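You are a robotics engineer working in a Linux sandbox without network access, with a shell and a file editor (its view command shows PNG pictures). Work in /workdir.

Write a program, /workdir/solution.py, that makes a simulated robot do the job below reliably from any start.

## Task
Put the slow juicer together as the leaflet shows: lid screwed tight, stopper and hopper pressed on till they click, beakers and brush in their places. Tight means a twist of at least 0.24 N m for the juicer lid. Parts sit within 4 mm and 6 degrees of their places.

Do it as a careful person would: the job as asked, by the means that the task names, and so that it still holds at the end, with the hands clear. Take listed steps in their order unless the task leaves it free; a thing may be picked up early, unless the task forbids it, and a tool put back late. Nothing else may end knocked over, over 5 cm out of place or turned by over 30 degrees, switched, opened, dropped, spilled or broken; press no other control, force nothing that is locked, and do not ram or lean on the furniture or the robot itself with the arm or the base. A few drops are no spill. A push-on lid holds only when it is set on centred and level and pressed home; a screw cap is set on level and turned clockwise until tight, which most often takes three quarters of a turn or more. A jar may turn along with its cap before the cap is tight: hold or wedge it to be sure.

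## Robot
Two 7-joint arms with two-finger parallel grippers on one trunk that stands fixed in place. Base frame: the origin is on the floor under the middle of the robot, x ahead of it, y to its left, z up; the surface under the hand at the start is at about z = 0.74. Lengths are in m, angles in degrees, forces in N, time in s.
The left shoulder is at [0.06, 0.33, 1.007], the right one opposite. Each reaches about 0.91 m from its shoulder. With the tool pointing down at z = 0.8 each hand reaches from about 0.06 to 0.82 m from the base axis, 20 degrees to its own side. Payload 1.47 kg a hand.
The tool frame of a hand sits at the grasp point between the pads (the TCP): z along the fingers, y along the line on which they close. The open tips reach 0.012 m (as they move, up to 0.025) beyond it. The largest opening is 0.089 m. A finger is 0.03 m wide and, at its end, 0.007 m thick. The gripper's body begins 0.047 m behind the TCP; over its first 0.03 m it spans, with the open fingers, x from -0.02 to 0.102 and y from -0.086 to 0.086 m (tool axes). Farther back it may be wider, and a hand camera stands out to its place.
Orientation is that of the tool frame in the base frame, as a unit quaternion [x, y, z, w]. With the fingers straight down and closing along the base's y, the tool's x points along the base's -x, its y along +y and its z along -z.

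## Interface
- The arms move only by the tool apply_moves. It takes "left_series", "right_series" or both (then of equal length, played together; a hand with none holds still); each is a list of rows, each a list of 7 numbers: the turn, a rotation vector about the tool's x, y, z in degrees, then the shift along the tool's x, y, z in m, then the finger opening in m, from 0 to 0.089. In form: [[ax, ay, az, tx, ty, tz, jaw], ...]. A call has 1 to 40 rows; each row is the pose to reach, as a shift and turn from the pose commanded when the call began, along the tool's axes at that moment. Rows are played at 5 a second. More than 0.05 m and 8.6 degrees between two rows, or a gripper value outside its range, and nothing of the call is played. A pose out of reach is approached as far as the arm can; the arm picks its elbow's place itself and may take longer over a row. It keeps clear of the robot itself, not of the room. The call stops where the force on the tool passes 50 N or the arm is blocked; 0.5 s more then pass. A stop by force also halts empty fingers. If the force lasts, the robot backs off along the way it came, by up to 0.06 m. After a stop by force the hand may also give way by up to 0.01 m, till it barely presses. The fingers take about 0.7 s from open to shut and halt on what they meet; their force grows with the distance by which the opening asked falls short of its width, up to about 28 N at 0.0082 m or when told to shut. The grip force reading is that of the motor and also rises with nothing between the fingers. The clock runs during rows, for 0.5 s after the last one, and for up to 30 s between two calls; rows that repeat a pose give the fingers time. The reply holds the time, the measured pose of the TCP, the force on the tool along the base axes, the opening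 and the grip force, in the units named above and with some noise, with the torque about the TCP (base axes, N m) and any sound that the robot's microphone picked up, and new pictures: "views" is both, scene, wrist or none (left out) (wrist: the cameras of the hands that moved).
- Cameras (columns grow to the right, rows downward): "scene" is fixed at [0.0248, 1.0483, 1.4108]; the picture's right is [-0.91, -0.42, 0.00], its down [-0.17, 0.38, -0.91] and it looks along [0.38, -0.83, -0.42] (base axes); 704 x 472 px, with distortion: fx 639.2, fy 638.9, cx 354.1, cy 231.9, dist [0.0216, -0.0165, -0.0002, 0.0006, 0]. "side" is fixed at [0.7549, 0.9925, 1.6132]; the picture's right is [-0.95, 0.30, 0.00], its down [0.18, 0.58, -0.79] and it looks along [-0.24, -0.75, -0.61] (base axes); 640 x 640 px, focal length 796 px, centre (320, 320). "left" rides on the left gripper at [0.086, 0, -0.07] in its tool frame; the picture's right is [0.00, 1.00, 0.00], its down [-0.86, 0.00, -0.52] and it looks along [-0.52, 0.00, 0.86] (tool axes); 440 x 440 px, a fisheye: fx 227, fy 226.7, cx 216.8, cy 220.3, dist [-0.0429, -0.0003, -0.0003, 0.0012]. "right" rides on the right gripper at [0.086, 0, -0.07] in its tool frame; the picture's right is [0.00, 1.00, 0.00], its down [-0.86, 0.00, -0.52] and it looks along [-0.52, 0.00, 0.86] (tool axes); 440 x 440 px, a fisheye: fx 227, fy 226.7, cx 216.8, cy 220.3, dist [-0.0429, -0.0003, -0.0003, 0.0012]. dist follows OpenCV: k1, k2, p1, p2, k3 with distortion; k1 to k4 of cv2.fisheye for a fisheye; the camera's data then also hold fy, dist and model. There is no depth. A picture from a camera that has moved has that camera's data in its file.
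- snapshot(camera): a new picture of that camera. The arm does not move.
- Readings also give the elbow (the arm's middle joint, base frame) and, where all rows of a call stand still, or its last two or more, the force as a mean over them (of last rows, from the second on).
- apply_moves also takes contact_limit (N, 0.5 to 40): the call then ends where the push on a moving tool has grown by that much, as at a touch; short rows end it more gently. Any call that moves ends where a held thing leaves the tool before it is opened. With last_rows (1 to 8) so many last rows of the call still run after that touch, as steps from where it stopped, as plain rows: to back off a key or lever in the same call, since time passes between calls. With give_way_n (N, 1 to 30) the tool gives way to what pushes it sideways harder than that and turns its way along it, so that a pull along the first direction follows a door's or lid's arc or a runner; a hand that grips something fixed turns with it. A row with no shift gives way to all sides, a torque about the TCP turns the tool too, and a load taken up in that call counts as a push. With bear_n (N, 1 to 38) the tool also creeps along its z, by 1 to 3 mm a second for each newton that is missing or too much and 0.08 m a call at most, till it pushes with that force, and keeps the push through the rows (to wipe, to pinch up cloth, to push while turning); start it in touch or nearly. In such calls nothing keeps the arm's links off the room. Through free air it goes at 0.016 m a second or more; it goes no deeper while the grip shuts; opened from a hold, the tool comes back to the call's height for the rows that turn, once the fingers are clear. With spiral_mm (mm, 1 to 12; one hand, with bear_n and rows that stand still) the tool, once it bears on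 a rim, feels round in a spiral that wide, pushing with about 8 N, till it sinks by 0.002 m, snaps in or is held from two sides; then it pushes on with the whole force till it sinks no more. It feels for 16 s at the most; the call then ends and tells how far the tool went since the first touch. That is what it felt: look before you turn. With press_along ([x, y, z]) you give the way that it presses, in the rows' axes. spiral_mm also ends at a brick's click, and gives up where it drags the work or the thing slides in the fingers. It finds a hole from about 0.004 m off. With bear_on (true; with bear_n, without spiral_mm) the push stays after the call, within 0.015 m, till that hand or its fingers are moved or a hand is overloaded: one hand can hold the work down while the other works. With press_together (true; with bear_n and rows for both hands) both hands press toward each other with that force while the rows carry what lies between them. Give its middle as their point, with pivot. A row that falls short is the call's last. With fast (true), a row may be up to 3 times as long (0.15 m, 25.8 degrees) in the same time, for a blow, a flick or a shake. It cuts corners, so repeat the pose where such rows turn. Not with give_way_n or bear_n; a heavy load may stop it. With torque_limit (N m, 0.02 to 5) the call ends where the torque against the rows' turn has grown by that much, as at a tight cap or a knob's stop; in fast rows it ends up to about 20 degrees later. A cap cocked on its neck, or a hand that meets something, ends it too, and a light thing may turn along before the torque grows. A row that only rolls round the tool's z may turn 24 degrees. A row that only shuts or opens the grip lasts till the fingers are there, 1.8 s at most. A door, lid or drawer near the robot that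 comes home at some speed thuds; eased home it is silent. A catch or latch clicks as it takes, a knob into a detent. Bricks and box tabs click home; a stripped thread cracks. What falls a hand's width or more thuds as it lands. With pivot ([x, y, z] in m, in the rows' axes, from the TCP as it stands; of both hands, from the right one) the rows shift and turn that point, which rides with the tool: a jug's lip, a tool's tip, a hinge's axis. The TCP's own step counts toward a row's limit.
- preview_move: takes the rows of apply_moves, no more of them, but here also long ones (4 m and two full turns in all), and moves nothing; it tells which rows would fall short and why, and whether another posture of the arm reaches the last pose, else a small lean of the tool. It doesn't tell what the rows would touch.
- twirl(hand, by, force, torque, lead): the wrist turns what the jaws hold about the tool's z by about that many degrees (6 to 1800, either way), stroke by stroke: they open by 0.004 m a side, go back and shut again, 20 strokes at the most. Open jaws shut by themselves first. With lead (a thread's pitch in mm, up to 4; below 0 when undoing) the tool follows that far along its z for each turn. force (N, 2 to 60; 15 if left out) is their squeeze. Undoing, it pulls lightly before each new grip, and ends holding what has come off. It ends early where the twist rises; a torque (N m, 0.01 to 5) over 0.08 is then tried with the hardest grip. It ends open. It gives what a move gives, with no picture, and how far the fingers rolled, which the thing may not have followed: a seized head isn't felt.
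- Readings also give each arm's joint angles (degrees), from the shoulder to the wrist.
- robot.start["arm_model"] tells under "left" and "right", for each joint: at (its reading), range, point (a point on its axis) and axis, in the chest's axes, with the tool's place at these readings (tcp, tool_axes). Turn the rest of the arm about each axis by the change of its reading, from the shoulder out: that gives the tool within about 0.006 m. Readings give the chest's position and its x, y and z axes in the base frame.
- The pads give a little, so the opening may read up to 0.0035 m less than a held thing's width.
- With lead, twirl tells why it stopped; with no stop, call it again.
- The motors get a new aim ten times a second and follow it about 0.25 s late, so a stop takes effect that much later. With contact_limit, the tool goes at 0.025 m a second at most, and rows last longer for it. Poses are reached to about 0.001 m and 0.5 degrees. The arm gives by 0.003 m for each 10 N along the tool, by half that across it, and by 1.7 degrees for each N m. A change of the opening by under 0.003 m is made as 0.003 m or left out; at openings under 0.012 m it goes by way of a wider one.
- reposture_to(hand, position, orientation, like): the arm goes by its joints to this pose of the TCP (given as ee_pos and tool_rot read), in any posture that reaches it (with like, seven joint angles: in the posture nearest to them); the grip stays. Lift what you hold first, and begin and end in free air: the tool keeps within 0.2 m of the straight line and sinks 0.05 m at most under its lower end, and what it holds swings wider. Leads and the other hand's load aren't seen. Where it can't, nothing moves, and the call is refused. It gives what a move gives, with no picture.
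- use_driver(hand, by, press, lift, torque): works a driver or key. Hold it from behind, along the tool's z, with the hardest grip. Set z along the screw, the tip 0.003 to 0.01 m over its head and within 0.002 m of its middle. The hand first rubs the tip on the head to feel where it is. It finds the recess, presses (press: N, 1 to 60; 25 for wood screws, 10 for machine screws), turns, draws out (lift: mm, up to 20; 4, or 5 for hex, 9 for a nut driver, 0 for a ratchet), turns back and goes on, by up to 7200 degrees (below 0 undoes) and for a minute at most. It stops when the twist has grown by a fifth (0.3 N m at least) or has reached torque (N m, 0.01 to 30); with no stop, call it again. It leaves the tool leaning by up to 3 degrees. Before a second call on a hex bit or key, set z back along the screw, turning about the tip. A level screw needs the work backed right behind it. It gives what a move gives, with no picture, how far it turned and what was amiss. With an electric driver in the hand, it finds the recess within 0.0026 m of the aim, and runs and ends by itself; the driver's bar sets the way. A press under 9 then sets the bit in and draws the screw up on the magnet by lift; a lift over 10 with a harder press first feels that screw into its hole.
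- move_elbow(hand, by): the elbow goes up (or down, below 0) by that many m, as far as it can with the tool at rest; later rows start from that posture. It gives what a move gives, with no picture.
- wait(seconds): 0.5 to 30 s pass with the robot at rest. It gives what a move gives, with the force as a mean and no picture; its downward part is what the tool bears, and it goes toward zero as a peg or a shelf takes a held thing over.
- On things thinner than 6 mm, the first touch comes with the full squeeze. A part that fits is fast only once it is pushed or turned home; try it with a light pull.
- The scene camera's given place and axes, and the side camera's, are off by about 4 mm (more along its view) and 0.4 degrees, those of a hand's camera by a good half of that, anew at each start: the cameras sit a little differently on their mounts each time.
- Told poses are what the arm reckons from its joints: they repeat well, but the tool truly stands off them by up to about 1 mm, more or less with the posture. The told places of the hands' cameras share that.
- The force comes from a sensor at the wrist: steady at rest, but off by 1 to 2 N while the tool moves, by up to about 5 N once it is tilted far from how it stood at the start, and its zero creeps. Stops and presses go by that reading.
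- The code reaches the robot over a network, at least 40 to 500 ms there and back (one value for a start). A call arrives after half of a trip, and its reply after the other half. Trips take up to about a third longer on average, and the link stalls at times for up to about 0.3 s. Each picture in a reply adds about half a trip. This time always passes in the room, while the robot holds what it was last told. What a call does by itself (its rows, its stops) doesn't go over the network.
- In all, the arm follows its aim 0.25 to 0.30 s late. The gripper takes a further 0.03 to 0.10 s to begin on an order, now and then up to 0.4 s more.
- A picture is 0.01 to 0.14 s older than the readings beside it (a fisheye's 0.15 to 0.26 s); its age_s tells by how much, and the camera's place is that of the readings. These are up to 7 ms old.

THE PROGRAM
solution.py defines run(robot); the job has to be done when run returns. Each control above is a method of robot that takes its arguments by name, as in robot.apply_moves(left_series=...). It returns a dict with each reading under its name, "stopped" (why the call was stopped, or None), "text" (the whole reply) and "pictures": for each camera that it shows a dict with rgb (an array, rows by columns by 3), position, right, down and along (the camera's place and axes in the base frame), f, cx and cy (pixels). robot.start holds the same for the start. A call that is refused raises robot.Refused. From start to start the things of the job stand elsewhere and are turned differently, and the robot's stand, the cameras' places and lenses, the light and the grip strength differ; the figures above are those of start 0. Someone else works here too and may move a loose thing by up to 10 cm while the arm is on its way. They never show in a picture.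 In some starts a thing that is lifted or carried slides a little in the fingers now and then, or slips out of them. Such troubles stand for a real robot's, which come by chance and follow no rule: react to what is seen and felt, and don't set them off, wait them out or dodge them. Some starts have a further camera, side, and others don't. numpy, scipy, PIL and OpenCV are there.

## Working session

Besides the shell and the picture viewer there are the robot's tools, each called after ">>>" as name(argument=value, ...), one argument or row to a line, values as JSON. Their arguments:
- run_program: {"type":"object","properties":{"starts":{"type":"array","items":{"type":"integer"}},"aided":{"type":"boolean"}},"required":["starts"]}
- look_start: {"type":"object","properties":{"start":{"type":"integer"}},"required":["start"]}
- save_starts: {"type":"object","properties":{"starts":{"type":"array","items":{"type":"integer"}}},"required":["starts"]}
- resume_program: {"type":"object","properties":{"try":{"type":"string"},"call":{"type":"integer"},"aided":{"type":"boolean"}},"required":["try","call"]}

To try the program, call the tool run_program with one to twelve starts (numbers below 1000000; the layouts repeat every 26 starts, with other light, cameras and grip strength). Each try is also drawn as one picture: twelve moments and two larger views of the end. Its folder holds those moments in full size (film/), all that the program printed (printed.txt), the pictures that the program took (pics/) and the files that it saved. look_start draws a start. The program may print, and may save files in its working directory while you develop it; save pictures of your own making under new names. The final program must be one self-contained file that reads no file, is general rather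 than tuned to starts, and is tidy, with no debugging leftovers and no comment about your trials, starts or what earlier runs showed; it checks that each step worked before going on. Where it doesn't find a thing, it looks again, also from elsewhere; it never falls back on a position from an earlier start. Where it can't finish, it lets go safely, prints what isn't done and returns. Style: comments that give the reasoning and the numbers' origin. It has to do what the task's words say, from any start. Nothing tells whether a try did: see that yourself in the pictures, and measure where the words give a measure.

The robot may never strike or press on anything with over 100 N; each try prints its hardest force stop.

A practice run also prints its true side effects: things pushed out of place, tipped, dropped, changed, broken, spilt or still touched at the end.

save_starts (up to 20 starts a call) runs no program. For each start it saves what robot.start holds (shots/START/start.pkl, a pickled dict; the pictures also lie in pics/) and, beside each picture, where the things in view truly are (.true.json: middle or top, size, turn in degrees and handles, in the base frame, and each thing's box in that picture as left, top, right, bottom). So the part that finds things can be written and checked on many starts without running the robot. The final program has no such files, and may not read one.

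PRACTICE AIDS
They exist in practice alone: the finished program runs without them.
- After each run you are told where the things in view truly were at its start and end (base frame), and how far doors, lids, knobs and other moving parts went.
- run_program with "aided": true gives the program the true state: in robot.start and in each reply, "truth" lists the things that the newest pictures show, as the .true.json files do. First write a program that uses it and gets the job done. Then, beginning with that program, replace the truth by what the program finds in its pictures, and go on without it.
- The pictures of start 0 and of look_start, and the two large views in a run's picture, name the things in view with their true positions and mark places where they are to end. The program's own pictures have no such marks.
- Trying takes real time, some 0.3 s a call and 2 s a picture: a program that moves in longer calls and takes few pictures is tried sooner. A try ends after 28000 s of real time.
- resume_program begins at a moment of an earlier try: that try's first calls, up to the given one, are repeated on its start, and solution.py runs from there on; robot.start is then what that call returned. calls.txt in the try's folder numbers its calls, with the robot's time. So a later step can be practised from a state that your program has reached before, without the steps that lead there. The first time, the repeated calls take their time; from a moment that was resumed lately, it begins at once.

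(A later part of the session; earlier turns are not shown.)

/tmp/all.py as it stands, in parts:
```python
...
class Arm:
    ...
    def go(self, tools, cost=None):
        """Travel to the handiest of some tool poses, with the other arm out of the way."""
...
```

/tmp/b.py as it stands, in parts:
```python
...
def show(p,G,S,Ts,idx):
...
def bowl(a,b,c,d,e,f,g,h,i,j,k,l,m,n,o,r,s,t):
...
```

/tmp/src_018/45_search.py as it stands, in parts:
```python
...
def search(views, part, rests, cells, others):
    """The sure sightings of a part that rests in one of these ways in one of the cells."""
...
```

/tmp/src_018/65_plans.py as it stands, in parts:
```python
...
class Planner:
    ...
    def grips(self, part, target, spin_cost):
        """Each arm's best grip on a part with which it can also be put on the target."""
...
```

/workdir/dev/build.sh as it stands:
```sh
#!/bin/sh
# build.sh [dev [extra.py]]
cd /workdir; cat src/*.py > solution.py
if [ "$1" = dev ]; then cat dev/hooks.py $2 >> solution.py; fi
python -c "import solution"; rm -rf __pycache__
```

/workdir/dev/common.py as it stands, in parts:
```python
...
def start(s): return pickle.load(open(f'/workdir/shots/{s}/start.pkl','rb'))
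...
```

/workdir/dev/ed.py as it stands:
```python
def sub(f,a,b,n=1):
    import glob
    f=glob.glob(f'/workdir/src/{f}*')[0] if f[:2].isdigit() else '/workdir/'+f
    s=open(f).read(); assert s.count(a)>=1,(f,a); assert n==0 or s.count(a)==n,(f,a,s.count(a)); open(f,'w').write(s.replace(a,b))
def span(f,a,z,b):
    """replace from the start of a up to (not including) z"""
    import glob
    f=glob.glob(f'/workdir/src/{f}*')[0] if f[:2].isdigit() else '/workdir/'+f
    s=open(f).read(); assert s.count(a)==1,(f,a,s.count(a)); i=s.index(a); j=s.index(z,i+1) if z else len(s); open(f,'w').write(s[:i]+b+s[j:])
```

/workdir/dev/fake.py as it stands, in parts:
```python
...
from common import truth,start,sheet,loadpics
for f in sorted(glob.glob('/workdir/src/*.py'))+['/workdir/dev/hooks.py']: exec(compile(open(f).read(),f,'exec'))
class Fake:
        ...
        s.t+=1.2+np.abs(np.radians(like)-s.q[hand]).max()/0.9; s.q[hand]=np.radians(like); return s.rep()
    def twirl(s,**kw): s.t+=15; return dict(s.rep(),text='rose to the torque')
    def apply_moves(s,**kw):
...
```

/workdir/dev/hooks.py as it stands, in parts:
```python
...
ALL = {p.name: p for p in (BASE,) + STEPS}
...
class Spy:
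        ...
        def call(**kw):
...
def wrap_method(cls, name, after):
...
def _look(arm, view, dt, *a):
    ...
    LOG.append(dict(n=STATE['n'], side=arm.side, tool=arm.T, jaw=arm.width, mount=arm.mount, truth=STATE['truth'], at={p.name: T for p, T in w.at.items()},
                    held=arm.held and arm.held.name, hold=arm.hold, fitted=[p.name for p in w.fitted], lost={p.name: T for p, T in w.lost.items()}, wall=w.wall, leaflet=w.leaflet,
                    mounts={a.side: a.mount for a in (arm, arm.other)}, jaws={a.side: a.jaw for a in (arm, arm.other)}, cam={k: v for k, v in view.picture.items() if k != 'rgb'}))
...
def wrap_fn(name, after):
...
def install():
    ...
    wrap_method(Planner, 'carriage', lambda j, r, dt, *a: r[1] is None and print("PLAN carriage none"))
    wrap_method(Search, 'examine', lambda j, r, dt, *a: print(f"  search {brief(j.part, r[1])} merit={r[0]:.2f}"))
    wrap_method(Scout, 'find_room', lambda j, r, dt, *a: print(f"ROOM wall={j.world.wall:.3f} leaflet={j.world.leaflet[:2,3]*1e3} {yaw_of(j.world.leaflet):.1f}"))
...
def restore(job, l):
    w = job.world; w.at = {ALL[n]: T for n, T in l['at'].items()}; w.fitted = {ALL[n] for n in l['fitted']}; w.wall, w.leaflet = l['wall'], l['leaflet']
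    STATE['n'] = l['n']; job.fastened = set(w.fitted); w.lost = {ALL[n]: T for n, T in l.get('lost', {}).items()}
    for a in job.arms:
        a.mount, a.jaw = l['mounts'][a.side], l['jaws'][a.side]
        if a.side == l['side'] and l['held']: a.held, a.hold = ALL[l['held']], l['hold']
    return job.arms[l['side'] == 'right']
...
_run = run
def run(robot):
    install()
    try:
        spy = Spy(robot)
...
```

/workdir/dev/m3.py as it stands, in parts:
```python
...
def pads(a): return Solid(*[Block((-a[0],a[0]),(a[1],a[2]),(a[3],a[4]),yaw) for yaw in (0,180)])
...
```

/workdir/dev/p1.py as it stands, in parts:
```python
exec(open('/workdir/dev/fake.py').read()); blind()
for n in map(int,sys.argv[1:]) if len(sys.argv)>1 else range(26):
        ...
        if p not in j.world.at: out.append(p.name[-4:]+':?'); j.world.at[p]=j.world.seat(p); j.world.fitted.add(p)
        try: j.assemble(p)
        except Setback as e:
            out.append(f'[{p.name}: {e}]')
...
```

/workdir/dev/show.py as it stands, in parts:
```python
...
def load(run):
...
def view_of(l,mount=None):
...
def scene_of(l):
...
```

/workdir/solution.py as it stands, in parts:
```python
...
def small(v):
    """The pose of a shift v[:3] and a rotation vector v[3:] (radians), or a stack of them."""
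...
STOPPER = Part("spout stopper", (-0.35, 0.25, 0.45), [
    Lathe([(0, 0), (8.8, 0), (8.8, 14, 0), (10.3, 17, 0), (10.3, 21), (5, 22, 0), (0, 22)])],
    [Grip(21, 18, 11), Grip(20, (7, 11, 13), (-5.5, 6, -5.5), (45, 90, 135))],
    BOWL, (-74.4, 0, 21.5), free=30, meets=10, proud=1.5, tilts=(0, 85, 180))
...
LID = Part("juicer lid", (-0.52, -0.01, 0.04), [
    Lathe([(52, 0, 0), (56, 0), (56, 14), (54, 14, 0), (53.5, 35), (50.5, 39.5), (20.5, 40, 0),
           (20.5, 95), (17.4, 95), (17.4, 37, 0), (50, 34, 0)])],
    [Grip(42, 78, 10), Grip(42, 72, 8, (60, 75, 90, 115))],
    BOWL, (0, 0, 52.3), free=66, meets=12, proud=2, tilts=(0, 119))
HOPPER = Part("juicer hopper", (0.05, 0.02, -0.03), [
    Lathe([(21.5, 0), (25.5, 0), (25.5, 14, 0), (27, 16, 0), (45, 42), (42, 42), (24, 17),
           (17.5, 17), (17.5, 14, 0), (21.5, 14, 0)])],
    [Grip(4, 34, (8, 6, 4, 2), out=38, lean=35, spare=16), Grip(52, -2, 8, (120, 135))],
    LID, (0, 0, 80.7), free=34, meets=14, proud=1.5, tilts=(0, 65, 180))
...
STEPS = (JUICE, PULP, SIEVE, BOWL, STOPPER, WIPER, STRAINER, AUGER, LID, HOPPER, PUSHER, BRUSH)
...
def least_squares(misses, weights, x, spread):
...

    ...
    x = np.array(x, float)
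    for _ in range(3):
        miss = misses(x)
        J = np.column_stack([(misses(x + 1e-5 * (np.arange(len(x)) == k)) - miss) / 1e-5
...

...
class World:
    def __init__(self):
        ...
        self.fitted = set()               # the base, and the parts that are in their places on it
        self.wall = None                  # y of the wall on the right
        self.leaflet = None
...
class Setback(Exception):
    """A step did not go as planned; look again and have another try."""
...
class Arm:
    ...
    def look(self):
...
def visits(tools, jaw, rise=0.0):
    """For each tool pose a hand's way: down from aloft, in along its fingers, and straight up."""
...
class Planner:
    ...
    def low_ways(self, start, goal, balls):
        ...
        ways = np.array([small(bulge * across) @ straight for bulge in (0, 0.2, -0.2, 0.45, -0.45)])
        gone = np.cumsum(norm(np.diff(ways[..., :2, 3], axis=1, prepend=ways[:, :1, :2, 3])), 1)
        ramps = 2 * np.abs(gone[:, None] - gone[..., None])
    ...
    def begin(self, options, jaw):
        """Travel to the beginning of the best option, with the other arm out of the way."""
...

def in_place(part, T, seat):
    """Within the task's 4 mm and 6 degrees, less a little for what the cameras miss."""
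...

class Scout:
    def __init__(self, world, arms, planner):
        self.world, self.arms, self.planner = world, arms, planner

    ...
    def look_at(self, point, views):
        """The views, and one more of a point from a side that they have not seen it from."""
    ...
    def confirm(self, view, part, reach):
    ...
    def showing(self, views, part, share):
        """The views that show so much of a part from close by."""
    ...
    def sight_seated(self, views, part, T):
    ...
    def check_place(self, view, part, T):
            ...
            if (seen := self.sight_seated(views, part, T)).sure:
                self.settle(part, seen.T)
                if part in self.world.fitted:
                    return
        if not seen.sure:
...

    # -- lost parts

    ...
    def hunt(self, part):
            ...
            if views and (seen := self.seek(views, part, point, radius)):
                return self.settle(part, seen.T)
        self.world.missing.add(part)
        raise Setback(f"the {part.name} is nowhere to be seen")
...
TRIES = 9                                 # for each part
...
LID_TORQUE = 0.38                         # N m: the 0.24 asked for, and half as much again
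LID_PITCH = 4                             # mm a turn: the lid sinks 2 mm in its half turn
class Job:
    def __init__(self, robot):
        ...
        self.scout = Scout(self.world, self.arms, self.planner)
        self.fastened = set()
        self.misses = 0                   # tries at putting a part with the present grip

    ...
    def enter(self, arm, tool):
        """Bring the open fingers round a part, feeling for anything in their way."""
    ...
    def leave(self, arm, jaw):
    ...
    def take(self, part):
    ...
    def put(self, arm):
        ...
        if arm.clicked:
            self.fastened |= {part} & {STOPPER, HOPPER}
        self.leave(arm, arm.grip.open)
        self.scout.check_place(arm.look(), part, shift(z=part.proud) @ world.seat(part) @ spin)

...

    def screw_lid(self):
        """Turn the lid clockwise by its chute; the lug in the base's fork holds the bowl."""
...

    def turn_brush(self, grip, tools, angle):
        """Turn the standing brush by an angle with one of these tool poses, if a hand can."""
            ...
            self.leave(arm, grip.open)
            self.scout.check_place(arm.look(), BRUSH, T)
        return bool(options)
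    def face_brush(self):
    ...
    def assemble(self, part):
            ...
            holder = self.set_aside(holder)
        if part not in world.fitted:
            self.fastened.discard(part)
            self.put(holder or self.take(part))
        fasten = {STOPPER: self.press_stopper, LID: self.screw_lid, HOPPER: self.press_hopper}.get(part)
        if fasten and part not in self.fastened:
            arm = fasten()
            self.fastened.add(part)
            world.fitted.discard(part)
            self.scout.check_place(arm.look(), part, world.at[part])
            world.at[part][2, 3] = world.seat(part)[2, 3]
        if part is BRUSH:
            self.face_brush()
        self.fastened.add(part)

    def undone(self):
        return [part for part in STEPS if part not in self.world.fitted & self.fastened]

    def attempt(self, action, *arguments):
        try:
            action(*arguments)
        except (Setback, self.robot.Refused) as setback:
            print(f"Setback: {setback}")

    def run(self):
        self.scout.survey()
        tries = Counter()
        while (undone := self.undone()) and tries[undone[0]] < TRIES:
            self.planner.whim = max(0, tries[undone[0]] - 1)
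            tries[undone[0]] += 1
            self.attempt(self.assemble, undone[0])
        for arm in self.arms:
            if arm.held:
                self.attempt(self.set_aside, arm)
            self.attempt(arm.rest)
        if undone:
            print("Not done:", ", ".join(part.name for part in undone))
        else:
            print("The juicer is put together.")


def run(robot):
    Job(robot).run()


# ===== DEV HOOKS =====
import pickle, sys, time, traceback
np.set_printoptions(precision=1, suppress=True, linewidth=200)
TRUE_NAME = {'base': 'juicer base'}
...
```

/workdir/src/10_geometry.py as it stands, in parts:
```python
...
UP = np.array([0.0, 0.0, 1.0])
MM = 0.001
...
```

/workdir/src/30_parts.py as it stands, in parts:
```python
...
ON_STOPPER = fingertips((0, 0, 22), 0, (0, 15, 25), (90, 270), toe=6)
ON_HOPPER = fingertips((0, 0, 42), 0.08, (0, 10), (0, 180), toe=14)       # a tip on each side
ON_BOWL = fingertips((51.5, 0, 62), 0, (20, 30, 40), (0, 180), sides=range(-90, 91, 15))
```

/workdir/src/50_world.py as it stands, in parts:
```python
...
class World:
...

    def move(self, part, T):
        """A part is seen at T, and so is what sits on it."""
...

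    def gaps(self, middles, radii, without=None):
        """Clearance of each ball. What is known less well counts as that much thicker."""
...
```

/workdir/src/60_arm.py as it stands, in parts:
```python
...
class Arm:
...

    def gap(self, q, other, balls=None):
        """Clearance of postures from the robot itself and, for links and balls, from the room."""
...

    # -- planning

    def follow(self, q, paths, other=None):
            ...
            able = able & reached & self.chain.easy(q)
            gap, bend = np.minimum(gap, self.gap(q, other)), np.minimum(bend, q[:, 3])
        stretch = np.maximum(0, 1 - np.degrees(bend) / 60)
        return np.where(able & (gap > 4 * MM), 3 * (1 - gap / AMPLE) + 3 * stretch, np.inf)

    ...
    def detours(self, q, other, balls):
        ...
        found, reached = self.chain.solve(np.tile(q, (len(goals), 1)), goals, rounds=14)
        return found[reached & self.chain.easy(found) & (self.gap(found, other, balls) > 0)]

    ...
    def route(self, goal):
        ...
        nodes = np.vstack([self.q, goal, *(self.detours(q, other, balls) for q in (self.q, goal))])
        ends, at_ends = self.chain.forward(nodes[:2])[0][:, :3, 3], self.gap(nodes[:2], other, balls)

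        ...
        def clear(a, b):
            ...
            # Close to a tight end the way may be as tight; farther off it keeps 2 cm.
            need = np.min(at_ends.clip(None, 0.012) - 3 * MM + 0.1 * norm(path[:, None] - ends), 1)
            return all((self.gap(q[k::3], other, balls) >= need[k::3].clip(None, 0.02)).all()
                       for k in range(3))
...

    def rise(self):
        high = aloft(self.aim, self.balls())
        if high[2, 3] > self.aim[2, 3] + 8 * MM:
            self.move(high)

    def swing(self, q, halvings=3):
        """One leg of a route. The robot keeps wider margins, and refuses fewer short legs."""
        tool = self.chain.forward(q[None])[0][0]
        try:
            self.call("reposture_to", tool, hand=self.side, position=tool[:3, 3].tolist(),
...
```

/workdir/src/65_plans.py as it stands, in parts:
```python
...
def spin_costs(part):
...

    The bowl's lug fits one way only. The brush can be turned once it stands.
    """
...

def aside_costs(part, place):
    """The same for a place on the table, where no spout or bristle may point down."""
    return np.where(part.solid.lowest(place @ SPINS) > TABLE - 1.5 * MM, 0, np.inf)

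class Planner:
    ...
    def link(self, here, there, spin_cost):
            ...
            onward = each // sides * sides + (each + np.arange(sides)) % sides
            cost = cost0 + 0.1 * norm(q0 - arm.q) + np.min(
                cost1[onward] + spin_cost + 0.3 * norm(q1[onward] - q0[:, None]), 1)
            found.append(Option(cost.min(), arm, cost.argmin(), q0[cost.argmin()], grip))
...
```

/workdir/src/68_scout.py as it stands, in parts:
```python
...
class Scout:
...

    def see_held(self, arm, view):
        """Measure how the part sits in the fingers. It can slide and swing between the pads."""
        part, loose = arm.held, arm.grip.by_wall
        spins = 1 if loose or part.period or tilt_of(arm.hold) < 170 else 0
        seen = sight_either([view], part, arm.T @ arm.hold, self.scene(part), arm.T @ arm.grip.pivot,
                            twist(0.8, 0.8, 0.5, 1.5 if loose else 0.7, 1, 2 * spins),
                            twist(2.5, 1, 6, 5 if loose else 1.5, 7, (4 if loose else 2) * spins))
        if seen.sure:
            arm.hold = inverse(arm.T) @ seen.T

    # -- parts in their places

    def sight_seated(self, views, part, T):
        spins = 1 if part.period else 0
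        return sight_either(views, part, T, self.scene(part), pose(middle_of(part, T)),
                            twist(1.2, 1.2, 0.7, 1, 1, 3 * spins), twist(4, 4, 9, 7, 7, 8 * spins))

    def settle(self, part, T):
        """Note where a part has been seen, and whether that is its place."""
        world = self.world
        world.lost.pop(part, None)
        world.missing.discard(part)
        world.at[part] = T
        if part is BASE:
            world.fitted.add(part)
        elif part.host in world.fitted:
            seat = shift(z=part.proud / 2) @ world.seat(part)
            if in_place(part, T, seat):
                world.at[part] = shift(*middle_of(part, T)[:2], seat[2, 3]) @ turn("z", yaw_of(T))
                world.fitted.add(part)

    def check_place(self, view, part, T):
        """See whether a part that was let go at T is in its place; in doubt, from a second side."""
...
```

View /workdir/v/a.png

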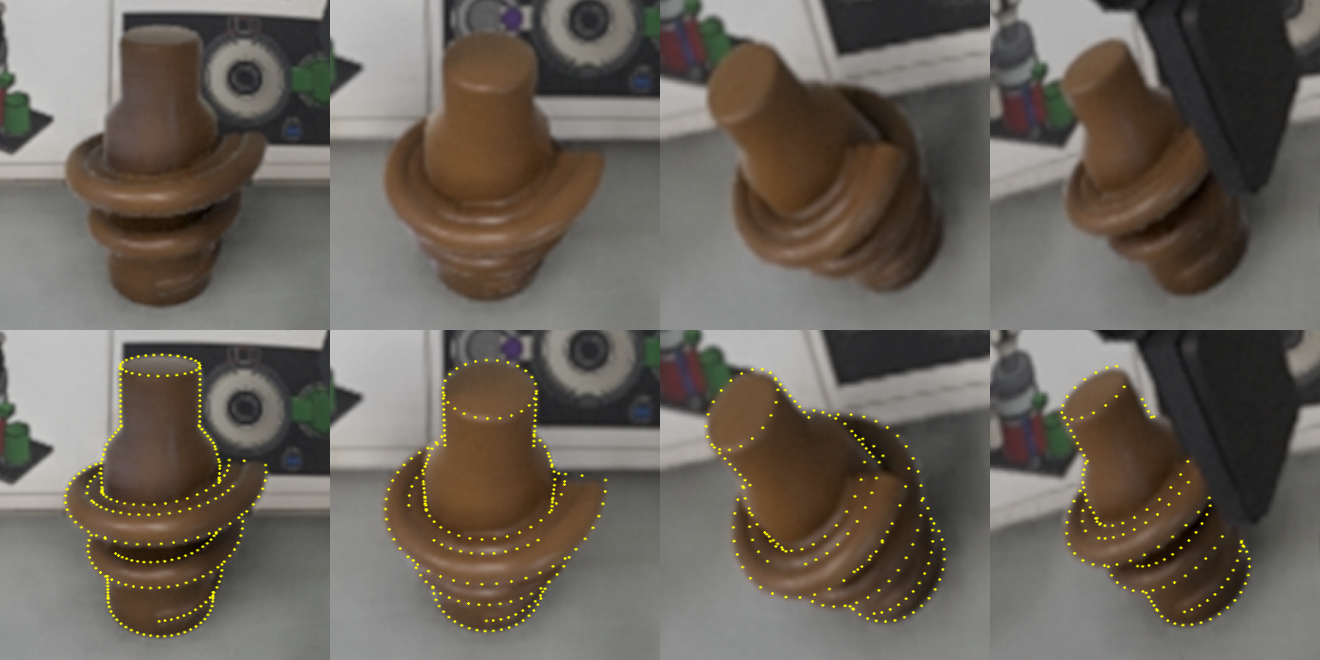

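```bash
cd /workdir && python - <<'E'
exec(open('dev/ed.py').read())
span('65','''    The bowl's lug fits one way only.''',"\n\ndef aside_costs",'''    The bowl's lug fits one way only. The others would fit any way; the brush can be turned later.
    """
    off = np.abs(wrap(AROUND, part.period or 1))
    return {BOWL: np.where(off, np.inf, 0), WIPER: np.where(off, 4, 0), BRUSH: off / 60}.get(part, 0 * off)
''')
sub('30',"ON_HOPPER = fingertips((0, 0, 42), 0.08,","ON_HOPPER = fingertips((0, 0, 42), 0.077,")
span('60',"    def gap(self, q, other, balls=None):","    # -- planning",'''    def gaps(self, q, other, balls=None):
        """Clearances (n x k) of postures from the robot itself and, for links and balls, from the room."""
        tools, points, axes = self.chain.forward(q)
        links, radii = self.chain.link_balls(points, axes)
        sizes = HAND_HULL if balls is None else balls
        hand = carry(tools, sizes[:, :3])
        gaps = [self.world.gaps(links, radii).min(1),
                ball_gap(links, radii, *other) - 0.02,
                ball_gap(hand, sizes[:, 3], *other) - 0.02,
                ball_gap(hand, sizes[:, 3], links[:, :4], radii[:4]) - 0.01,
                ball_gap(hand, sizes[:, 3], self.column, COLUMN) - 0.01]
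        if balls is not None:
            gaps += [self.world.hand_gap(tools, balls), underside(tools, balls) - (CRUISE - 0.035)]
        return np.column_stack(gaps)

''')
sub('60',"np.minimum(gap, self.gap(q, other)), np.minimum(bend, q[:, 3])","np.minimum(gap, self.gaps(q, other).min(1)), np.minimum(bend, q[:, 3])")
sub('60',"""        stretch = np.maximum(0, 1 - np.degrees(bend) / 60)
        return np.where(able & (gap > 4 * MM), 3 * (1 - gap / AMPLE) + 3 * stretch, np.inf)""",
"""        stretch = np.maximum(0, (60 - np.degrees(bend)) / 12) ** 2
        return np.where(able & (gap > 4 * MM), 3 * (1 - gap / AMPLE) + stretch, np.inf)""")
sub('60',"(self.gap(found, other, balls) > 0)]","(self.gaps(found, other, balls) > 0).all(1)]")
sub('60',"self.gap(nodes[:2], other, balls)","self.gaps(nodes[:2], other, balls)")
sub('60',"""0.1 * norm(path[:, None] - ends), 1)
            return all((self.gap(q""","""0.1 * norm(path[:, None] - ends)[..., None], 1)
            return all((self.gaps(q""")
span('60',"    def rise(self):","    def swing(",'''    def rise(self):
        """Straight up to cruising height, or as near to it as the arm reaches."""
        way = np.linspace(self.aim, aloft(self.aim, self.balls()), 8)
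        q, reached = self.chain.solve(np.tile(self.q, (len(way), 1)), way, rounds=12)
        high = way[max(np.flatnonzero(reached & self.chain.easy(q)), default=0)]
        if high[2, 3] > self.aim[2, 3] + 8 * MM:
            self.move(high)

''')
sub('65',"""            cost = cost0 + 0.1 * norm(q0 - arm.q) + np.min(
                cost1[onward] + spin_cost + 0.3 * norm(q1[onward] - q0[:, None]), 1)""",
"""            swing = norm(q1[onward] - q0[:, None])          # over half a turn, rows go the wrong way
            cost = cost0 + 0.1 * norm(q0 - arm.q) + np.min(
                cost1[onward] + spin_cost + 0.3 * swing + 4 * (swing > 2.8), 1)""")
# guests ride with a lost host
span('50',"    def move(self, part, T):","    def gaps(",'''    def guests(self, part):
        return [guest for guest in self.fitted if guest.host is part]

    def move(self, part, T):
        """A part is seen at T; what sits on it has come along."""
        before = self.lost.pop(part) if part in self.lost else self.at[part]
        for guest in self.guests(part):
            self.move(guest, T @ inverse(before) @ self.at[guest])
        self.at[part] = T
        self.missing.discard(part)

    def lose(self, part, T):
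        self.at.pop(part, None)
        self.fitted.discard(part)
        self.lost[part] = T

    def buried(self, part):
        """Whether another part lies in the way of lifting this one."""
        rises = np.linspace(0.01, 0.04 + part.free, 8)[:, None, None] * UP
        swept = carry(self.at[part], part.body.points) + rises
        return any((solid.distance(carry(inverse(T), swept)) < -3 * MM).any()
                   for other, T in self.at.items()
                   if other is not part and (solid := other.solid).lowest(T) > swept[0, :, 2].min())

''')
span('68',"    def see_held(","    # -- parts in their places",'''    def see_held(self, arm, view):
        """Measure how the part sits in the fingers. It can slide and swing between the pads."""
        part, loose, pivot = arm.held, arm.grip.by_wall, arm.T @ arm.grip.pivot
        spins = 1 if loose or part.period or tilt_of(arm.hold) < 170 else 0

        def swung(angle):
            T = pivot @ turn("y", angle) @ inverse(pivot) @ arm.T @ arm.hold
            return sight_either([view], part, T, self.scene(part), pivot,
                                twist(0.8, 0.8, 0.5, 1.5 if loose else 0.7, 1, 2 * spins),
                                twist(2.5, 1, 6, 5 if loose else 1.5, 7, (4 if loose else 2) * spins))

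        if not (seen := swung(0)).sure:
            seen = max(map(swung, (-54, -36, -18, 18, 36, 54)), key=lambda seen: seen.score)
            seen.sure &= seen.score > 0.5             # the best of six has to be plainer
        if seen.sure:
            arm.hold = inverse(arm.T) @ seen.T

''')
span('68',"    def settle(","    def check_place(",'''    def settle(self, part, T):
        """Note where a part has been seen, and whether that is its place."""
        world = self.world
        seat = shift(z=part.proud / 2) @ world.seat(part) if part.host in world.fitted else None
        if part is BASE:
            world.fitted.add(part)
        elif seat is not None and in_place(part, T, seat):
            T = shift(*middle_of(part, T)[:2], seat[2, 3]) @ turn("z", yaw_of(T))
            world.fitted.add(part)
        world.move(part, T)

''')
sub('dev/hooks.py',"    wrap_method(Search, 'examine'","    wrap_fn('in_place', lambda r, by, p, T, seat: print(f\"  in_place {p.name} {r} off={(middle_of(p, T) - middle_of(p, seat))*1e3} tilt={tilt_of(T):.1f} yaw={yaw_of(inverse(seat) @ T):.1f}\"))\n    wrap_method(Search, 'examine'")
E
grep -n "def settle" -B8 -A32 src/68_scout.py | head -5
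```

```text
146-
147-    # -- parts in their places
148-
149-    def sight_seated(self, views, part, T):
150-        spins = 1 if part.period else 0
```

```bash
cd /workdir && python - <<'E'
exec(open('dev/ed.py').read())
sub('68',"""        world.move(part, T)

""","""        world.move(part, T)
        for guest in world.guests(part) if part not in world.fitted else ():
            world.lose(guest, world.at[guest])

""")
E
cat > /tmp/i1.py <<'E'
exec(open('/workdir/dev/show.py').read())
from collections import defaultdict
R=defaultdict(list)
for run in sys.argv[1:]:
    for i,l in enumerate(load(run)):
        if not l['file'] or i<8: continue
        at=scene_of(l); v=view_of(l)
        for n in l['fitted']:
            p=ALL[n]; others=[(o.solid,T) for o,T in at.items() if o is not p]; P=carry(at[p],p.solid.points)
            if p is BASE or norm(P-v.eye).min()>0.35: continue
            share=v.shows(P,others).mean()
            if share>0.3:
                s=sight_resting([v],p,at[p],others,2); R[n].append((round(s.score,2),s.count,round(share,2),f'{run}:{i}'))
for n,r in R.items(): print(n,len(r),[tuple(map(str,x)) for x in sorted(r)[:3]],'| >.6',[tuple(map(str,x)) for x in sorted(x for x in r if x[2]>.6)[:2]])
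E
export OMP_NUM_THREADS=1; python /tmp/i1.py 19.1 19.2 | tr -d "'" & python dev/p1.py 0 2 5 6 18 4; wait
```

```text
juice beaker 41 [(0.57, 66, 0.45, 19.1:30), (0.58, 55, 0.33, 19.1:54), (0.6, 65, 0.42, 19.1:29)] | >.6 [(0.73, 39, 0.68, 19.2:65), (0.73, 134, 0.73, 19.2:16)]
pulp beaker 51 [(0.32, 90, 0.84, 19.2:66), (0.35, 39, 0.65, 19.1:39), (0.46, 89, 0.83, 19.1:61)] | >.6 [(0.32, 90, 0.84, 19.2:66), (0.35, 39, 0.65, 19.1:39)]
foam sieve 42 [(0.55, 97, 0.44, 19.1:61), (0.59, 99, 0.44, 19.2:66), (0.6, 96, 0.46, 19.1:60)] | >.6 [(0.68, 140, 0.77, 19.2:43), (0.72, 98, 0.71, 19.2:41)]
juicing bowl 30 [(0.52, 78, 0.34, 19.2:55), (0.52, 151, 0.46, 19.1:62), (0.53, 125, 0.38, 19.2:66)] | >.6 [(0.6, 405, 0.87, 19.1:27), (0.68, 350, 0.64, 19.1:29)]
spout stopper 32 [(0.17, 20, 0.45, 19.2:55), (0.39, 26, 0.94, 19.1:53), (0.47, 32, 0.79, 19.1:61)] | >.6 [(0.39, 26, 0.94, 19.1:53), (0.47, 32, 0.79, 19.1:61)]
wiper frame 13 [(0.73, 186, 0.4, 19.1:33), (0.74, 133, 0.46, 19.2:34), (0.76, 159, 0.37, 19.1:43)] | >.6 []
strainer cone 9 [(0.43, 141, 0.57, 19.2:34), (0.48, 150, 0.59, 19.2:35), (0.64, 141, 0.65, 19.1:42)] | >.6 [(0.64, 141, 0.65, 19.1:42), (0.66, 185, 0.73, 19.2:46)]
auger 3 [(0.04, 32, 0.33, 19.2:61), (0.15, 29, 0.33, 19.1:56), (0.24, 45, 0.39, 19.1:46)] | >.6 []
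juicer lid 16 [(0.52, 224, 0.6, 19.1:54), (0.54, 140, 0.35, 19.1:62), (0.56, 204, 0.54, 19.1:53)] | >.6 [(0.6, 351, 0.87, 19.2:56), (0.64, 244, 0.62, 19.2:59)]
juicer hopper 6 [(0.7, 133, 0.66, 19.1:56), (0.72, 136, 0.66, 19.2:61), (0.81, 288, 0.93, 19.1:53)] | >.6 [(0.7, 133, 0.66, 19.1:56), (0.72, 136, 0.66, 19.2:61)]
cleaning brush 2 [(0.38, 147, 0.83, 19.1:62), (0.4, 145, 0.82, 19.2:67)] | >.6 [(0.38, 147, 0.83, 19.1:62), (0.4, 145, 0.82, 19.2:67)]
0 jui:r0/0 pul:r0/0 sie:l0/2 bow:l0/1 (joint) sto:l15/4 fra:r0/3 con:r0/2 aug:r15/2 lid:r0/0 hop:l35/0 pus:r30/3 bru:l55/5 turnH-90 byaw=0 T=408 calls=238 cpu=14
2 jui:l0/1 pul:r0/1 sie:r0/2 bow:l0/0 sto:l0/2 fra:r0/3 con:r0/2 aug:l15/2 lid:r0/1 hop:l35/0 pus:r15/1 bru:r55/6 turnH-90 byaw=0 T=405 calls=237 cpu=13
5 jui:l0/1 pul:r0/1 sie:l0/3 bow:l0/1 (joint) sto:r0/2 fra:r0/3 con:r0/2 aug:r0/1 lid:r0/1 hop:l35/1 pus:r15/1 bru:l45/10 byaw=165 T=403 calls=231 cpu=12
6 jui:r0/0 pul:r0/1 sie:r0/2 bow:l0/1 sto:l30/6 fra:r0/2 con:r0/3 aug:r15/2 lid:r15/2 hop:l35/0 pus:r15/1 bru:l45/4 turnH-90 byaw=0 T=399 calls=234 cpu=13
18 jui:r0/0 pul:r0/1 sie:l0/2 bow:l0/2 sto:r0/2 fra:r0/2 con:r0/2 aug:l15/2 lid:r15/2 hop:l35/0 pus:r15/1 bru:l45/4 turnH-90 byaw=0 T=412 calls=238 cpu=16
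4 jui:l0/0 pul:l15/4 sie:l0/2 bow:l0/1 sto:l0/2 fra:r0/3 con:r0/0 con:l6/4 aug:l15/2 lid:r15/2 hop:l35/0 pus:r30/2 bru:r45/4 turnH-40 turn-50 byaw=-0 T=441 calls=255 cpu=26
```

```bash
cd /workdir && python - <<'E'
exec(open('dev/ed.py').read())
sub('65',"""        gone = np.cumsum(""","""        if abs(yaw := yaw_of(goal @ inverse(start))) > 120:       # the wrist may need the long way round
            others = small(twist(about_z=-np.sign(yaw) * 360 * share)) @ ways
            others[..., 3] = ways[..., 3]
            ways = np.vstack([ways, others])
        gone = np.cumsum(""")
sub('50',"        self.wall = None ","        self.fastened = set()             # those that have clicked home or been screwed tight\n        self.wall = None ")
span('68',"def in_place(","\n\nclass Scout",'''def in_place(part, T, seat, slack):
    """Within the task's 4 mm and 6 degrees, times the slack."""
    off = inverse(seat) @ T
    return (norm(middle_of(part, T) - middle_of(part, seat)) < 4 * MM * slack
            and tilt_of(off) < 6 * slack and (part is not BOWL or abs(yaw_of(off)) < 6 * slack))
''')
span('68',"    def settle(","    # -- lost parts",'''    def is_seated(self, part, T):
        """The margin is cut by what the cameras may miss, but a click is proof in itself."""
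        world = self.world
        slack = 2 if part in world.fastened - {LID} else 0.9
        return part.host in world.fitted and in_place(part, T, self.resting_place(part), slack)

    def resting_place(self, part):
        return shift(z=0 if part in self.world.fastened else part.proud) @ self.world.seat(part)

    def settle(self, part, T):
        """Note where a part has been seen, and whether that is its place."""
        world = self.world
        if part is BASE:
            world.fitted.add(part)
        elif self.is_seated(part, T):
            T = shift(*middle_of(part, T)[:2], self.resting_place(part)[2, 3]) @ turn("z", yaw_of(T))
            world.fitted.add(part)
        else:
            world.fitted.discard(part)
            for guest in world.guests(part):
                world.lose(guest, world.at[guest])
        world.move(part, T)

    def check_place(self, views, part, T):
        """See whether a part that should be at T is in its place; in doubt, from more sides."""
        seen = self.sight_seated(views, part, T)
        for _ in range(2):
            if not (seen.sure and self.is_seated(part, seen.T)):
                views = self.look_at(carry(T, part.solid.height * UP)[0], views)
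                seen = self.sight_seated(views, part, T)
        if seen.sure:
            self.settle(part, seen.T)
        else:
            self.world.lose(part, T)
        if part not in self.world.fitted:
            raise Setback(f"the {part.name} is not in its place")

    def inspect(self, views):
        """Check all fitted parts that two of the views show."""
        for part in STEPS:
            if part in self.world.fitted and len(good := self.showing(views, part, 0.42)) > 1:
                self.check_place(good, part, self.world.at[part])

''')
sub('68',"                return self.settle(part, seen.T)\n","                self.settle(part, seen.T)\n                return self.inspect(views)\n")
sub('70',"        self.fastened = set()\n","")
sub('70',"""            self.fastened |= {part} & {STOPPER, HOPPER}
        self.leave(arm, arm.grip.open)
        self.scout.check_place(arm.look(), part, shift(z=part.proud) @ world.seat(part) @ spin)""",
"""            world.fastened |= {part} & {STOPPER, HOPPER}
        self.leave(arm, arm.grip.open)
        self.scout.check_place([arm.look()], part, self.scout.resting_place(part) @ spin)""")
sub('70',"self.scout.check_place(arm.look(), BRUSH, T)","self.scout.check_place([arm.look()], BRUSH, T)")
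sub('70',"""        for _ in range(3):
            option, place""","""        for _ in range(0 if self.world.buried(part) else 3):
            option, place""")
span('70',"    def screw_lid(self):","    def turn_brush(",'''    def twirl_lid(self, *angles, **options):
        """Turn the lid by its chute; the lug in the base's fork holds the bowl. Gives the replies."""
        grip, replies = LID.grips[0], []
        tools = grip.tools[grip.rank == 0]                      # those along the lid's axis
        paths = visits(self.world.at[LID] @ tools, grip.open)
        options = self.planner.options(paths, np.zeros(len(paths)), self.arms)
        arm, k = self.planner.begin(options, grip.open)
        self.scout.confirm(arm.look(), LID, 2)
        self.enter(arm, self.world.at[LID] @ tools[k])
        for angle in angles:
            arm.call("twirl", None, hand=arm.side, by=angle, **options)
            replies.append(arm.text)
        arm.jaw = arm.width
        self.leave(arm, grip.open)
        return arm, replies

    def screw_lid(self):
        """A second turn tries the twist once more with a fresh grip, after any play has gone."""
        arm, (first, second) = self.twirl_lid(720, 45, torque=LID_TORQUE, lead=LID_PITCH)
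        self.world.fastened.add(LID)
        # The thread takes half a turn; a lid that binds within a quarter is cocked.
        if "rose to the torque" not in second or float(re.search(r"rolled: (\\S+)", first)[1]) < 90:
            self.world.fitted.discard(LID)
            raise Setback("the lid did not screw down tight")
        return arm

''')
span('70',"        if part not in world.fitted:\n            self.fastened","    def attempt(",'''        if part not in world.fitted:
            if part is LID and part in world.fastened:
                self.twirl_lid(-360, lead=-LID_PITCH)
            world.fastened.discard(part)
            self.put(holder or self.take(part))
        if part in self.fasteners and part not in world.fastened:
            arm = self.fasteners[part]()
            world.fastened.add(part)
            self.scout.check_place([arm.look()], part, shift(z=-part.proud) @ world.at[part])

    def finish(self):
        """Set the brush straight, and look the whole juicer over from three sides."""
        self.face_brush()
        views = []
        for _ in range(3):
            views = self.scout.look_at(self.world.at[BOWL][:3, 3], views)
        self.scout.inspect(views)

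    def undone(self):
        return [part for part in STEPS if part not in self.world.fitted
                or part in self.fasteners and part not in self.world.fastened]

''')
sub('70',"        self.misses = 0                   #","        self.fasteners = {STOPPER: self.press_stopper, LID: self.screw_lid, HOPPER: self.press_hopper}\n        self.misses = 0                   #")
span('70',"    def attempt(","\n\ndef run(robot)",'''    def attempt(self, action, *arguments):
        """Tells whether the action went through."""
        try:
            action(*arguments)
        except (Setback, self.robot.Refused) as setback:
            print(f"Setback: {setback}")
            return False
        return True

    def work(self):
        """Always the first step that is not done, until all are or one has used up its tries."""
        tries = Counter()
        while tries[part := next(iter(self.undone()), None)] < TRIES:
            self.planner.whim = max(0, tries[part] - 1)
            tries[part] += 1
            if part:
                self.attempt(self.assemble, part)
            elif self.attempt(self.finish):
                break

    def run(self):
        if any(self.attempt(self.scout.survey) for _ in range(3)):
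            self.work()
        for arm in self.arms:
            if arm.held:
                self.attempt(self.set_aside, arm)
            self.attempt(arm.rest)
        undone = ", ".join(part.name for part in self.undone())
        print(f"Not done: {undone}" if undone else "The juicer is put together.")
''')
sub('dev/hooks.py',"job.fastened = set(w.fitted);","w.fastened = {ALL[n] for n in l['fastened']};")
sub('dev/hooks.py',"fitted=[p.name for p in w.fitted],","fitted=[p.name for p in w.fitted], fastened=[p.name for p in w.fastened], grip=arm.held and arm.held.grips.index(arm.grip),")
sub('dev/hooks.py',"a.held, a.hold = ALL[l['held']], l['hold']","a.held, a.hold = ALL[l['held']], l['hold']; a.grip = a.held.grips[l['grip']]")
sub('dev/hooks.py',"lambda r, by, p, T, seat:","lambda r, by, p, T, seat, slack:")
sub('dev/fake.py',"text='rose to the torque'","text='rolled: 180 rose to the torque'")
sub('dev/p1.py',"        try: j.assemble(p)\n","        try: j.assemble(p); p is BRUSH and j.face_brush()\n")
open('dev/resume.py','w').write('''# resume.py RUN.START CALL extra.py : dev build that goes on from the look with that call number; extra.py defines go_on(job, arm)
import sys,glob,pickle,base64,os
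run,st=map(int,sys.argv[1].split('.')); L=pickle.load(open(f'/workdir/runs/{run:03d}_start{st}/log.pkl','rb'))
l=[l for l in L if l['n']==int(sys.argv[2])][0]; l.setdefault('fastened',[n for n in l['fitted'] if n[-3:] in ('per','lid')]); l.setdefault('grip',0)
st=pickle.load(open(f"/workdir/shots/{st if os.path.exists(f'/workdir/shots/{st}') else st%26}/start.pkl",'rb')); st={k:st[k] for k in ('arm_model','chest position','chest axes')}
os.system(f'/workdir/dev/build.sh dev {sys.argv[3]}')
open('/workdir/solution.py','a').write(f"\\nRESUME = {base64.b64encode(pickle.dumps((l,st)))!r}\\n")
''')
open('dev/go.py','w').write('''
def go_on(job, arm):
    job.scout.survey = lambda: None
    job.run()
''')
E
export OMP_NUM_THREADS=1; python dev/p1.py 0 & python dev/p1.py 5; wait; dev/build.sh dev
```

```text
Traceback (most recent call last):
  File "/workdir/dev/p1.py", line 6, in <module>
    try: j.assemble(p); p is BRUSH and j.face_brush()
         ~~~~~~~~~~^^^
  File "/workdir/src/70_job.py", line 264, in assemble
    arm = self.fasteners[part]()
  File "/workdir/src/70_job.py", line 211, in screw_lid
    arm, (first, second) = self.twirl_lid(720, 45, torque=LID_TORQUE, lead=LID_PITCH)
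                           ~~~~~~~~~~~~~~^^^^^^^^^^^^^^^^^^^^^^^^^^^^^^^^^^^^^^^^^^^^
  File "/workdir/src/70_job.py", line 203, in twirl_lid
    arm.call("twirl", None, hand=arm.side, by=angle, **options)
    ~~~~~~~~^^^^^^^^^^^^^^^^^^^^^^^^^^^^^^^^^^^^^^^^^^^^^^^^^^^
TypeError: __main__.Arm.call() argument after ** must be a mapping, not list
Traceback (most recent call last):
  File "/workdir/dev/p1.py", line 6, in <module>
    try: j.assemble(p); p is BRUSH and j.face_brush()
         ~~~~~~~~~~^^^
  File "/workdir/src/70_job.py", line 264, in assemble
    arm = self.fasteners[part]()
  File "/workdir/src/70_job.py", line 211, in screw_lid
    arm, (first, second) = self.twirl_lid(720, 45, torque=LID_TORQUE, lead=LID_PITCH)
                           ~~~~~~~~~~~~~~^^^^^^^^^^^^^^^^^^^^^^^^^^^^^^^^^^^^^^^^^^^^
  File "/workdir/src/70_job.py", line 203, in twirl_lid
    arm.call("twirl", None, hand=arm.side, by=angle, **options)
    ~~~~~~~~^^^^^^^^^^^^^^^^^^^^^^^^^^^^^^^^^^^^^^^^^^^^^^^^^^^
TypeError: __main__.Arm.call() argument after ** must be a mapping, not list
```

```bash
cd /workdir && python - <<'E'
exec(open('dev/ed.py').read())
sub('70',"def twirl_lid(self, *angles, **options):","def twirl_lid(self, *angles, **thread):")
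sub('70',"by=angle, **options)","by=angle, **thread)")
E
export OMP_NUM_THREADS=1; python dev/p1.py 0 & python dev/p1.py 5; wait; dev/build.sh dev
```

```text
0 jui:r0/0 pul:r0/0 sie:l0/2 bow:l0/1 sto:l15/4 fra:r0/3 con:r0/2 aug:r15/2 lid:r0/0 hop:l35/0 pus:r30/3 bru:l55/5 turnH-90 byaw=0 T=409 calls=237 cpu=12
5 jui:l0/1 pul:r0/1 sie:l0/3 bow:l0/1 sto:r0/2 fra:r0/3 con:r0/2 aug:r0/1 lid:r0/1 hop:l35/1 pus:r15/1 bru:l45/10 byaw=165 T=404 calls=229 cpu=13
```

>>> run_program(
  starts=[3,4,5,6],
  aided=true,
)

```text
start 3: the program ran to its end; ended at 983 s after 448 calls; force stops 0; side effects: none; picture: runs/020_start3/film.png
truly, at the start (base frame, m): juicer base middle [0.594, -0.018, 0.815], turned -90.0 degrees; juice beaker middle [0.309, 0.176, 0.775], turned 174.0 degrees; pulp beaker middle [0.587, -0.221, 0.775], turned 118.0 degrees; foam sieve middle [0.424, 0.2, 0.753], turned -132.0 degrees; juicing bowl middle [0.614, 0.255, 0.771], turned -83.0 degrees; wiper frame middle [0.463, -0.38, 0.77], turned 85.0 degrees; strainer cone middle [0.306, -0.194, 0.775], turned 51.0 degrees; auger middle [0.743, -0.169, 0.782], turned 13.0 degrees; food pusher middle [0.609, -0.353, 0.788], turned -167.0 degrees; cleaning brush middle [0.426, -0.009, 0.748], turned 34.0 degrees; spout stopper middle [0.72, 0.076, 0.751], turned -80.0 degrees; juicer lid middle [0.802, -0.373, 0.787], turned -95.0 degrees; juicer hopper middle [0.751, 0.2, 0.761], turned 91.0 degrees; feeder flower middle [0.485, 0.415, 0.746], turned -44.0 degrees; bee guard middle [0.555, 0.415, 0.748], turned 90.0 degrees; bee guard middle [0.625, 0.415, 0.748], turned 90.0 degrees
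truly, at the end (base frame, m): juicer base middle [0.594, -0.018, 0.815], turned -90.0 degrees; juice beaker middle [0.593, 0.077, 0.787], turned -160.0 degrees; pulp beaker middle [0.595, -0.114, 0.787], turned 116.0 degrees; foam sieve middle [0.594, 0.077, 0.817], turned -149.0 degrees; juicing bowl middle [0.602, -0.016, 0.876], turned -90.0 degrees; wiper frame middle [0.592, -0.017, 0.888], turned 93.0 degrees; strainer cone middle [0.593, -0.018, 0.893], turned 55.0 degrees; auger middle [0.596, -0.017, 0.903], turned 6.0 degrees; food pusher middle [0.592, -0.018, 0.998], turned -72.0 degrees; cleaning brush middle [0.538, -0.074, 0.808], turned -90.0 degrees; spout stopper middle [0.593, 0.056, 0.878], turned -133.0 degrees; juicer lid middle [0.593, -0.018, 0.945], turned 82.0 degrees; juicer hopper middle [0.593, -0.018, 0.999], turned 92.0 degrees; feeder flower middle [0.485, 0.415, 0.746], turned -44.0 degrees; feeder flower middle [0.485, 0.485, 0.746], turned -67.0 degrees; bee guard middle [0.555, 0.415, 0.748], turned 90.0 degrees

start 4: the program ran to its end; ended at 1027 s after 446 calls; force stops 0; side effects: none; picture: runs/020_start4/film.png
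truly, at the start (base frame, m): juicer base middle [0.643, 0.028, 0.815], turned 9.0 degrees; juice beaker middle [0.382, -0.055, 0.775], turned 95.0 degrees; pulp beaker middle [0.42, -0.159, 0.775], turned -46.0 degrees; foam sieve middle [0.432, 0.235, 0.753], turned 129.0 degrees; juicing bowl middle [0.644, 0.237, 0.771], turned -90.0 degrees; wiper frame middle [0.401, -0.294, 0.77], turned -146.0 degrees; strainer cone middle [0.554, -0.263, 0.775], turned 140.0 degrees; auger middle [0.512, -0.148, 0.782], turned -178.0 degrees; food pusher middle [0.769, -0.302, 0.788], turned -118.0 degrees; cleaning brush middle [0.449, -0.004, 0.748], turned 13.0 degrees; spout stopper middle [0.519, 0.311, 0.751], turned -9.0 degrees; juicer lid middle [0.711, -0.415, 0.787], turned -7.0 degrees; juicer hopper middle [0.76, 0.185, 0.761], turned 90.0 degrees
truly, at the end (base frame, m): juicer base middle [0.643, 0.028, 0.815], turned 9.0 degrees; juice beaker middle [0.548, 0.013, 0.787], turned 115.0 degrees; pulp beaker middle [0.738, 0.043, 0.787], turned -45.0 degrees; foam sieve middle [0.547, 0.012, 0.817], turned -16.0 degrees; juicing bowl middle [0.64, 0.037, 0.876], turned 10.0 degrees; wiper frame middle [0.642, 0.028, 0.888], turned -78.0 degrees; strainer cone middle [0.643, 0.028, 0.893], turned 138.0 degrees; auger middle [0.641, 0.028, 0.903], turned -177.0 degrees; food pusher middle [0.644, 0.029, 0.998], turned -126.0 degrees; cleaning brush middle [0.708, -0.018, 0.808], turned 10.0 degrees; spout stopper middle [0.57, 0.016, 0.878], turned -59.0 degrees; juicer lid middle [0.643, 0.028, 0.944], turned -134.0 degrees; juicer hopper middle [0.643, 0.028, 0.999], turned 67.0 degrees; feeder flower middle [0.485, 0.415, 0.746], turned -44.0 degrees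; feeder flower middle [0.485, 0.485, 0.746], turned -67.0 degrees; bee guard middle [0.555, 0.415, 0.748], turned 90.0 degrees

start 5: the program ran to its end; ended at 1118 s after 490 calls; force stops 0; side effects: none; picture: runs/020_start5/film.png
truly, at the start (base frame, m): juicer base middle [0.584, -0.023, 0.815], turned 85.0 degrees; juice beaker middle [0.333, -0.1, 0.775], turned 53.0 degrees; pulp beaker middle [0.426, -0.286, 0.775], turned 108.0 degrees; foam sieve middle [0.467, 0.262, 0.753], turned 28.0 degrees; juicing bowl middle [0.652, 0.251, 0.771], turned -95.0 degrees; wiper frame middle [0.449, -0.405, 0.77], turned -156.0 degrees; strainer cone middle [0.567, -0.255, 0.775], turned -108.0 degrees; auger middle [0.703, -0.252, 0.782], turned -99.0 degrees; food pusher middle [0.765, -0.359, 0.788], turned -115.0 degrees; cleaning brush middle [0.428, -0.043, 0.748], turned -6.0 degrees; spout stopper middle [0.423, 0.116, 0.751], turned 51.0 degrees; juicer lid middle [0.606, -0.394, 0.787], turned -83.0 degrees; juicer hopper middle [0.833, 0.294, 0.761], turned -77.0 degrees; feeder flower middle [0.485, 0.415, 0.746], turned -44.0 degrees; bee guard middle [0.555, 0.415, 0.748], turned 90.0 degrees; feeder flower middle [0.485, 0.485, 0.746], turned -67.0 degrees
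truly, at the end (base frame, m): juicer base middle [0.584, -0.023, 0.815], turned 85.0 degrees; juice beaker middle [0.576, -0.118, 0.787], turned 47.0 degrees; pulp beaker middle [0.592, 0.072, 0.787], turned 152.0 degrees; foam sieve middle [0.576, -0.118, 0.817], turned -12.0 degrees; juicing bowl middle [0.573, -0.025, 0.876], turned 84.0 degrees; wiper frame middle [0.583, -0.025, 0.888], turned 174.0 degrees; strainer cone middle [0.583, -0.024, 0.893], turned -108.0 degrees; auger middle [0.583, -0.024, 0.903], turned -107.0 degrees; food pusher middle [0.584, -0.024, 0.998], turned -113.0 degrees; cleaning brush middle [0.652, 0.025, 0.808], turned -111.0 degrees; spout stopper middle [0.576, -0.098, 0.878], turned 30.0 degrees; juicer lid middle [0.583, -0.024, 0.944], turned 119.0 degrees; juicer hopper middle [0.583, -0.024, 0.999], turned -82.0 degrees; feeder flower middle [0.485, 0.415, 0.746], turned -44.0 degrees; feeder flower middle [0.485, 0.485, 0.746], turned -67.0 degrees; bee guard middle [0.555, 0.415, 0.748], turned 90.0 degrees

start 6: the program ran to its end; ended at 732 s after 371 calls; force stops 0; side effects: none; picture: runs/020_start6/film.png
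truly, at the start (base frame, m): juicer base middle [0.603, -0.027, 0.815], turned -93.0 degrees; juice beaker middle [0.421, 0.137, 0.775], turned -96.0 degrees; pulp beaker middle [0.403, -0.254, 0.775], turned -39.0 degrees; foam sieve middle [0.369, 0.029, 0.753], turned -7.0 degrees; juicing bowl middle [0.573, 0.27, 0.771], turned -99.0 degrees; wiper frame middle [0.559, -0.323, 0.77], turned 61.0 degrees; strainer cone middle [0.381, -0.12, 0.775], turned 82.0 degrees; auger middle [0.743, -0.099, 0.782], turned -84.0 degrees; food pusher middle [0.752, -0.237, 0.788], turned 79.0 degrees; cleaning brush middle [0.476, -0.033, 0.748], turned 3.0 degrees; spout stopper middle [0.764, -0.015, 0.751], turned 172.0 degrees; juicer lid middle [0.709, -0.417, 0.787], turned 1.0 degrees; juicer hopper middle [0.723, 0.189, 0.761], turned 97.0 degrees
truly, at the end (base frame, m): juicer base middle [0.603, -0.027, 0.815], turned -93.0 degrees; juice beaker middle [0.608, 0.068, 0.787], turned -117.0 degrees; pulp beaker middle [0.598, -0.123, 0.787], turned -18.0 degrees; foam sieve middle [0.608, 0.069, 0.817], turned -7.0 degrees; juicing bowl middle [0.612, -0.026, 0.876], turned -92.0 degrees; wiper frame middle [0.602, -0.028, 0.888], turned 91.0 degrees; strainer cone middle [0.603, -0.027, 0.893], turned 89.0 degrees; auger middle [0.604, -0.028, 0.903], turned -79.0 degrees; food pusher middle [0.602, -0.027, 0.998], turned 75.0 degrees; cleaning brush middle [0.544, -0.08, 0.808], turned -95.0 degrees; spout stopper middle [0.605, 0.046, 0.878], turned 140.0 degrees; juicer lid middle [0.602, -0.028, 0.944], turned -145.0 degrees; juicer hopper middle [0.602, -0.028, 0.999], turned 100.0 degrees; feeder flower middle [0.485, 0.415, 0.746], turned -44.0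 degrees; feeder flower middle [0.485, 0.485, 0.746], turned -67.0 degrees; bee guard middle [0.555, 0.415, 0.748], turned 90.0 degrees
```

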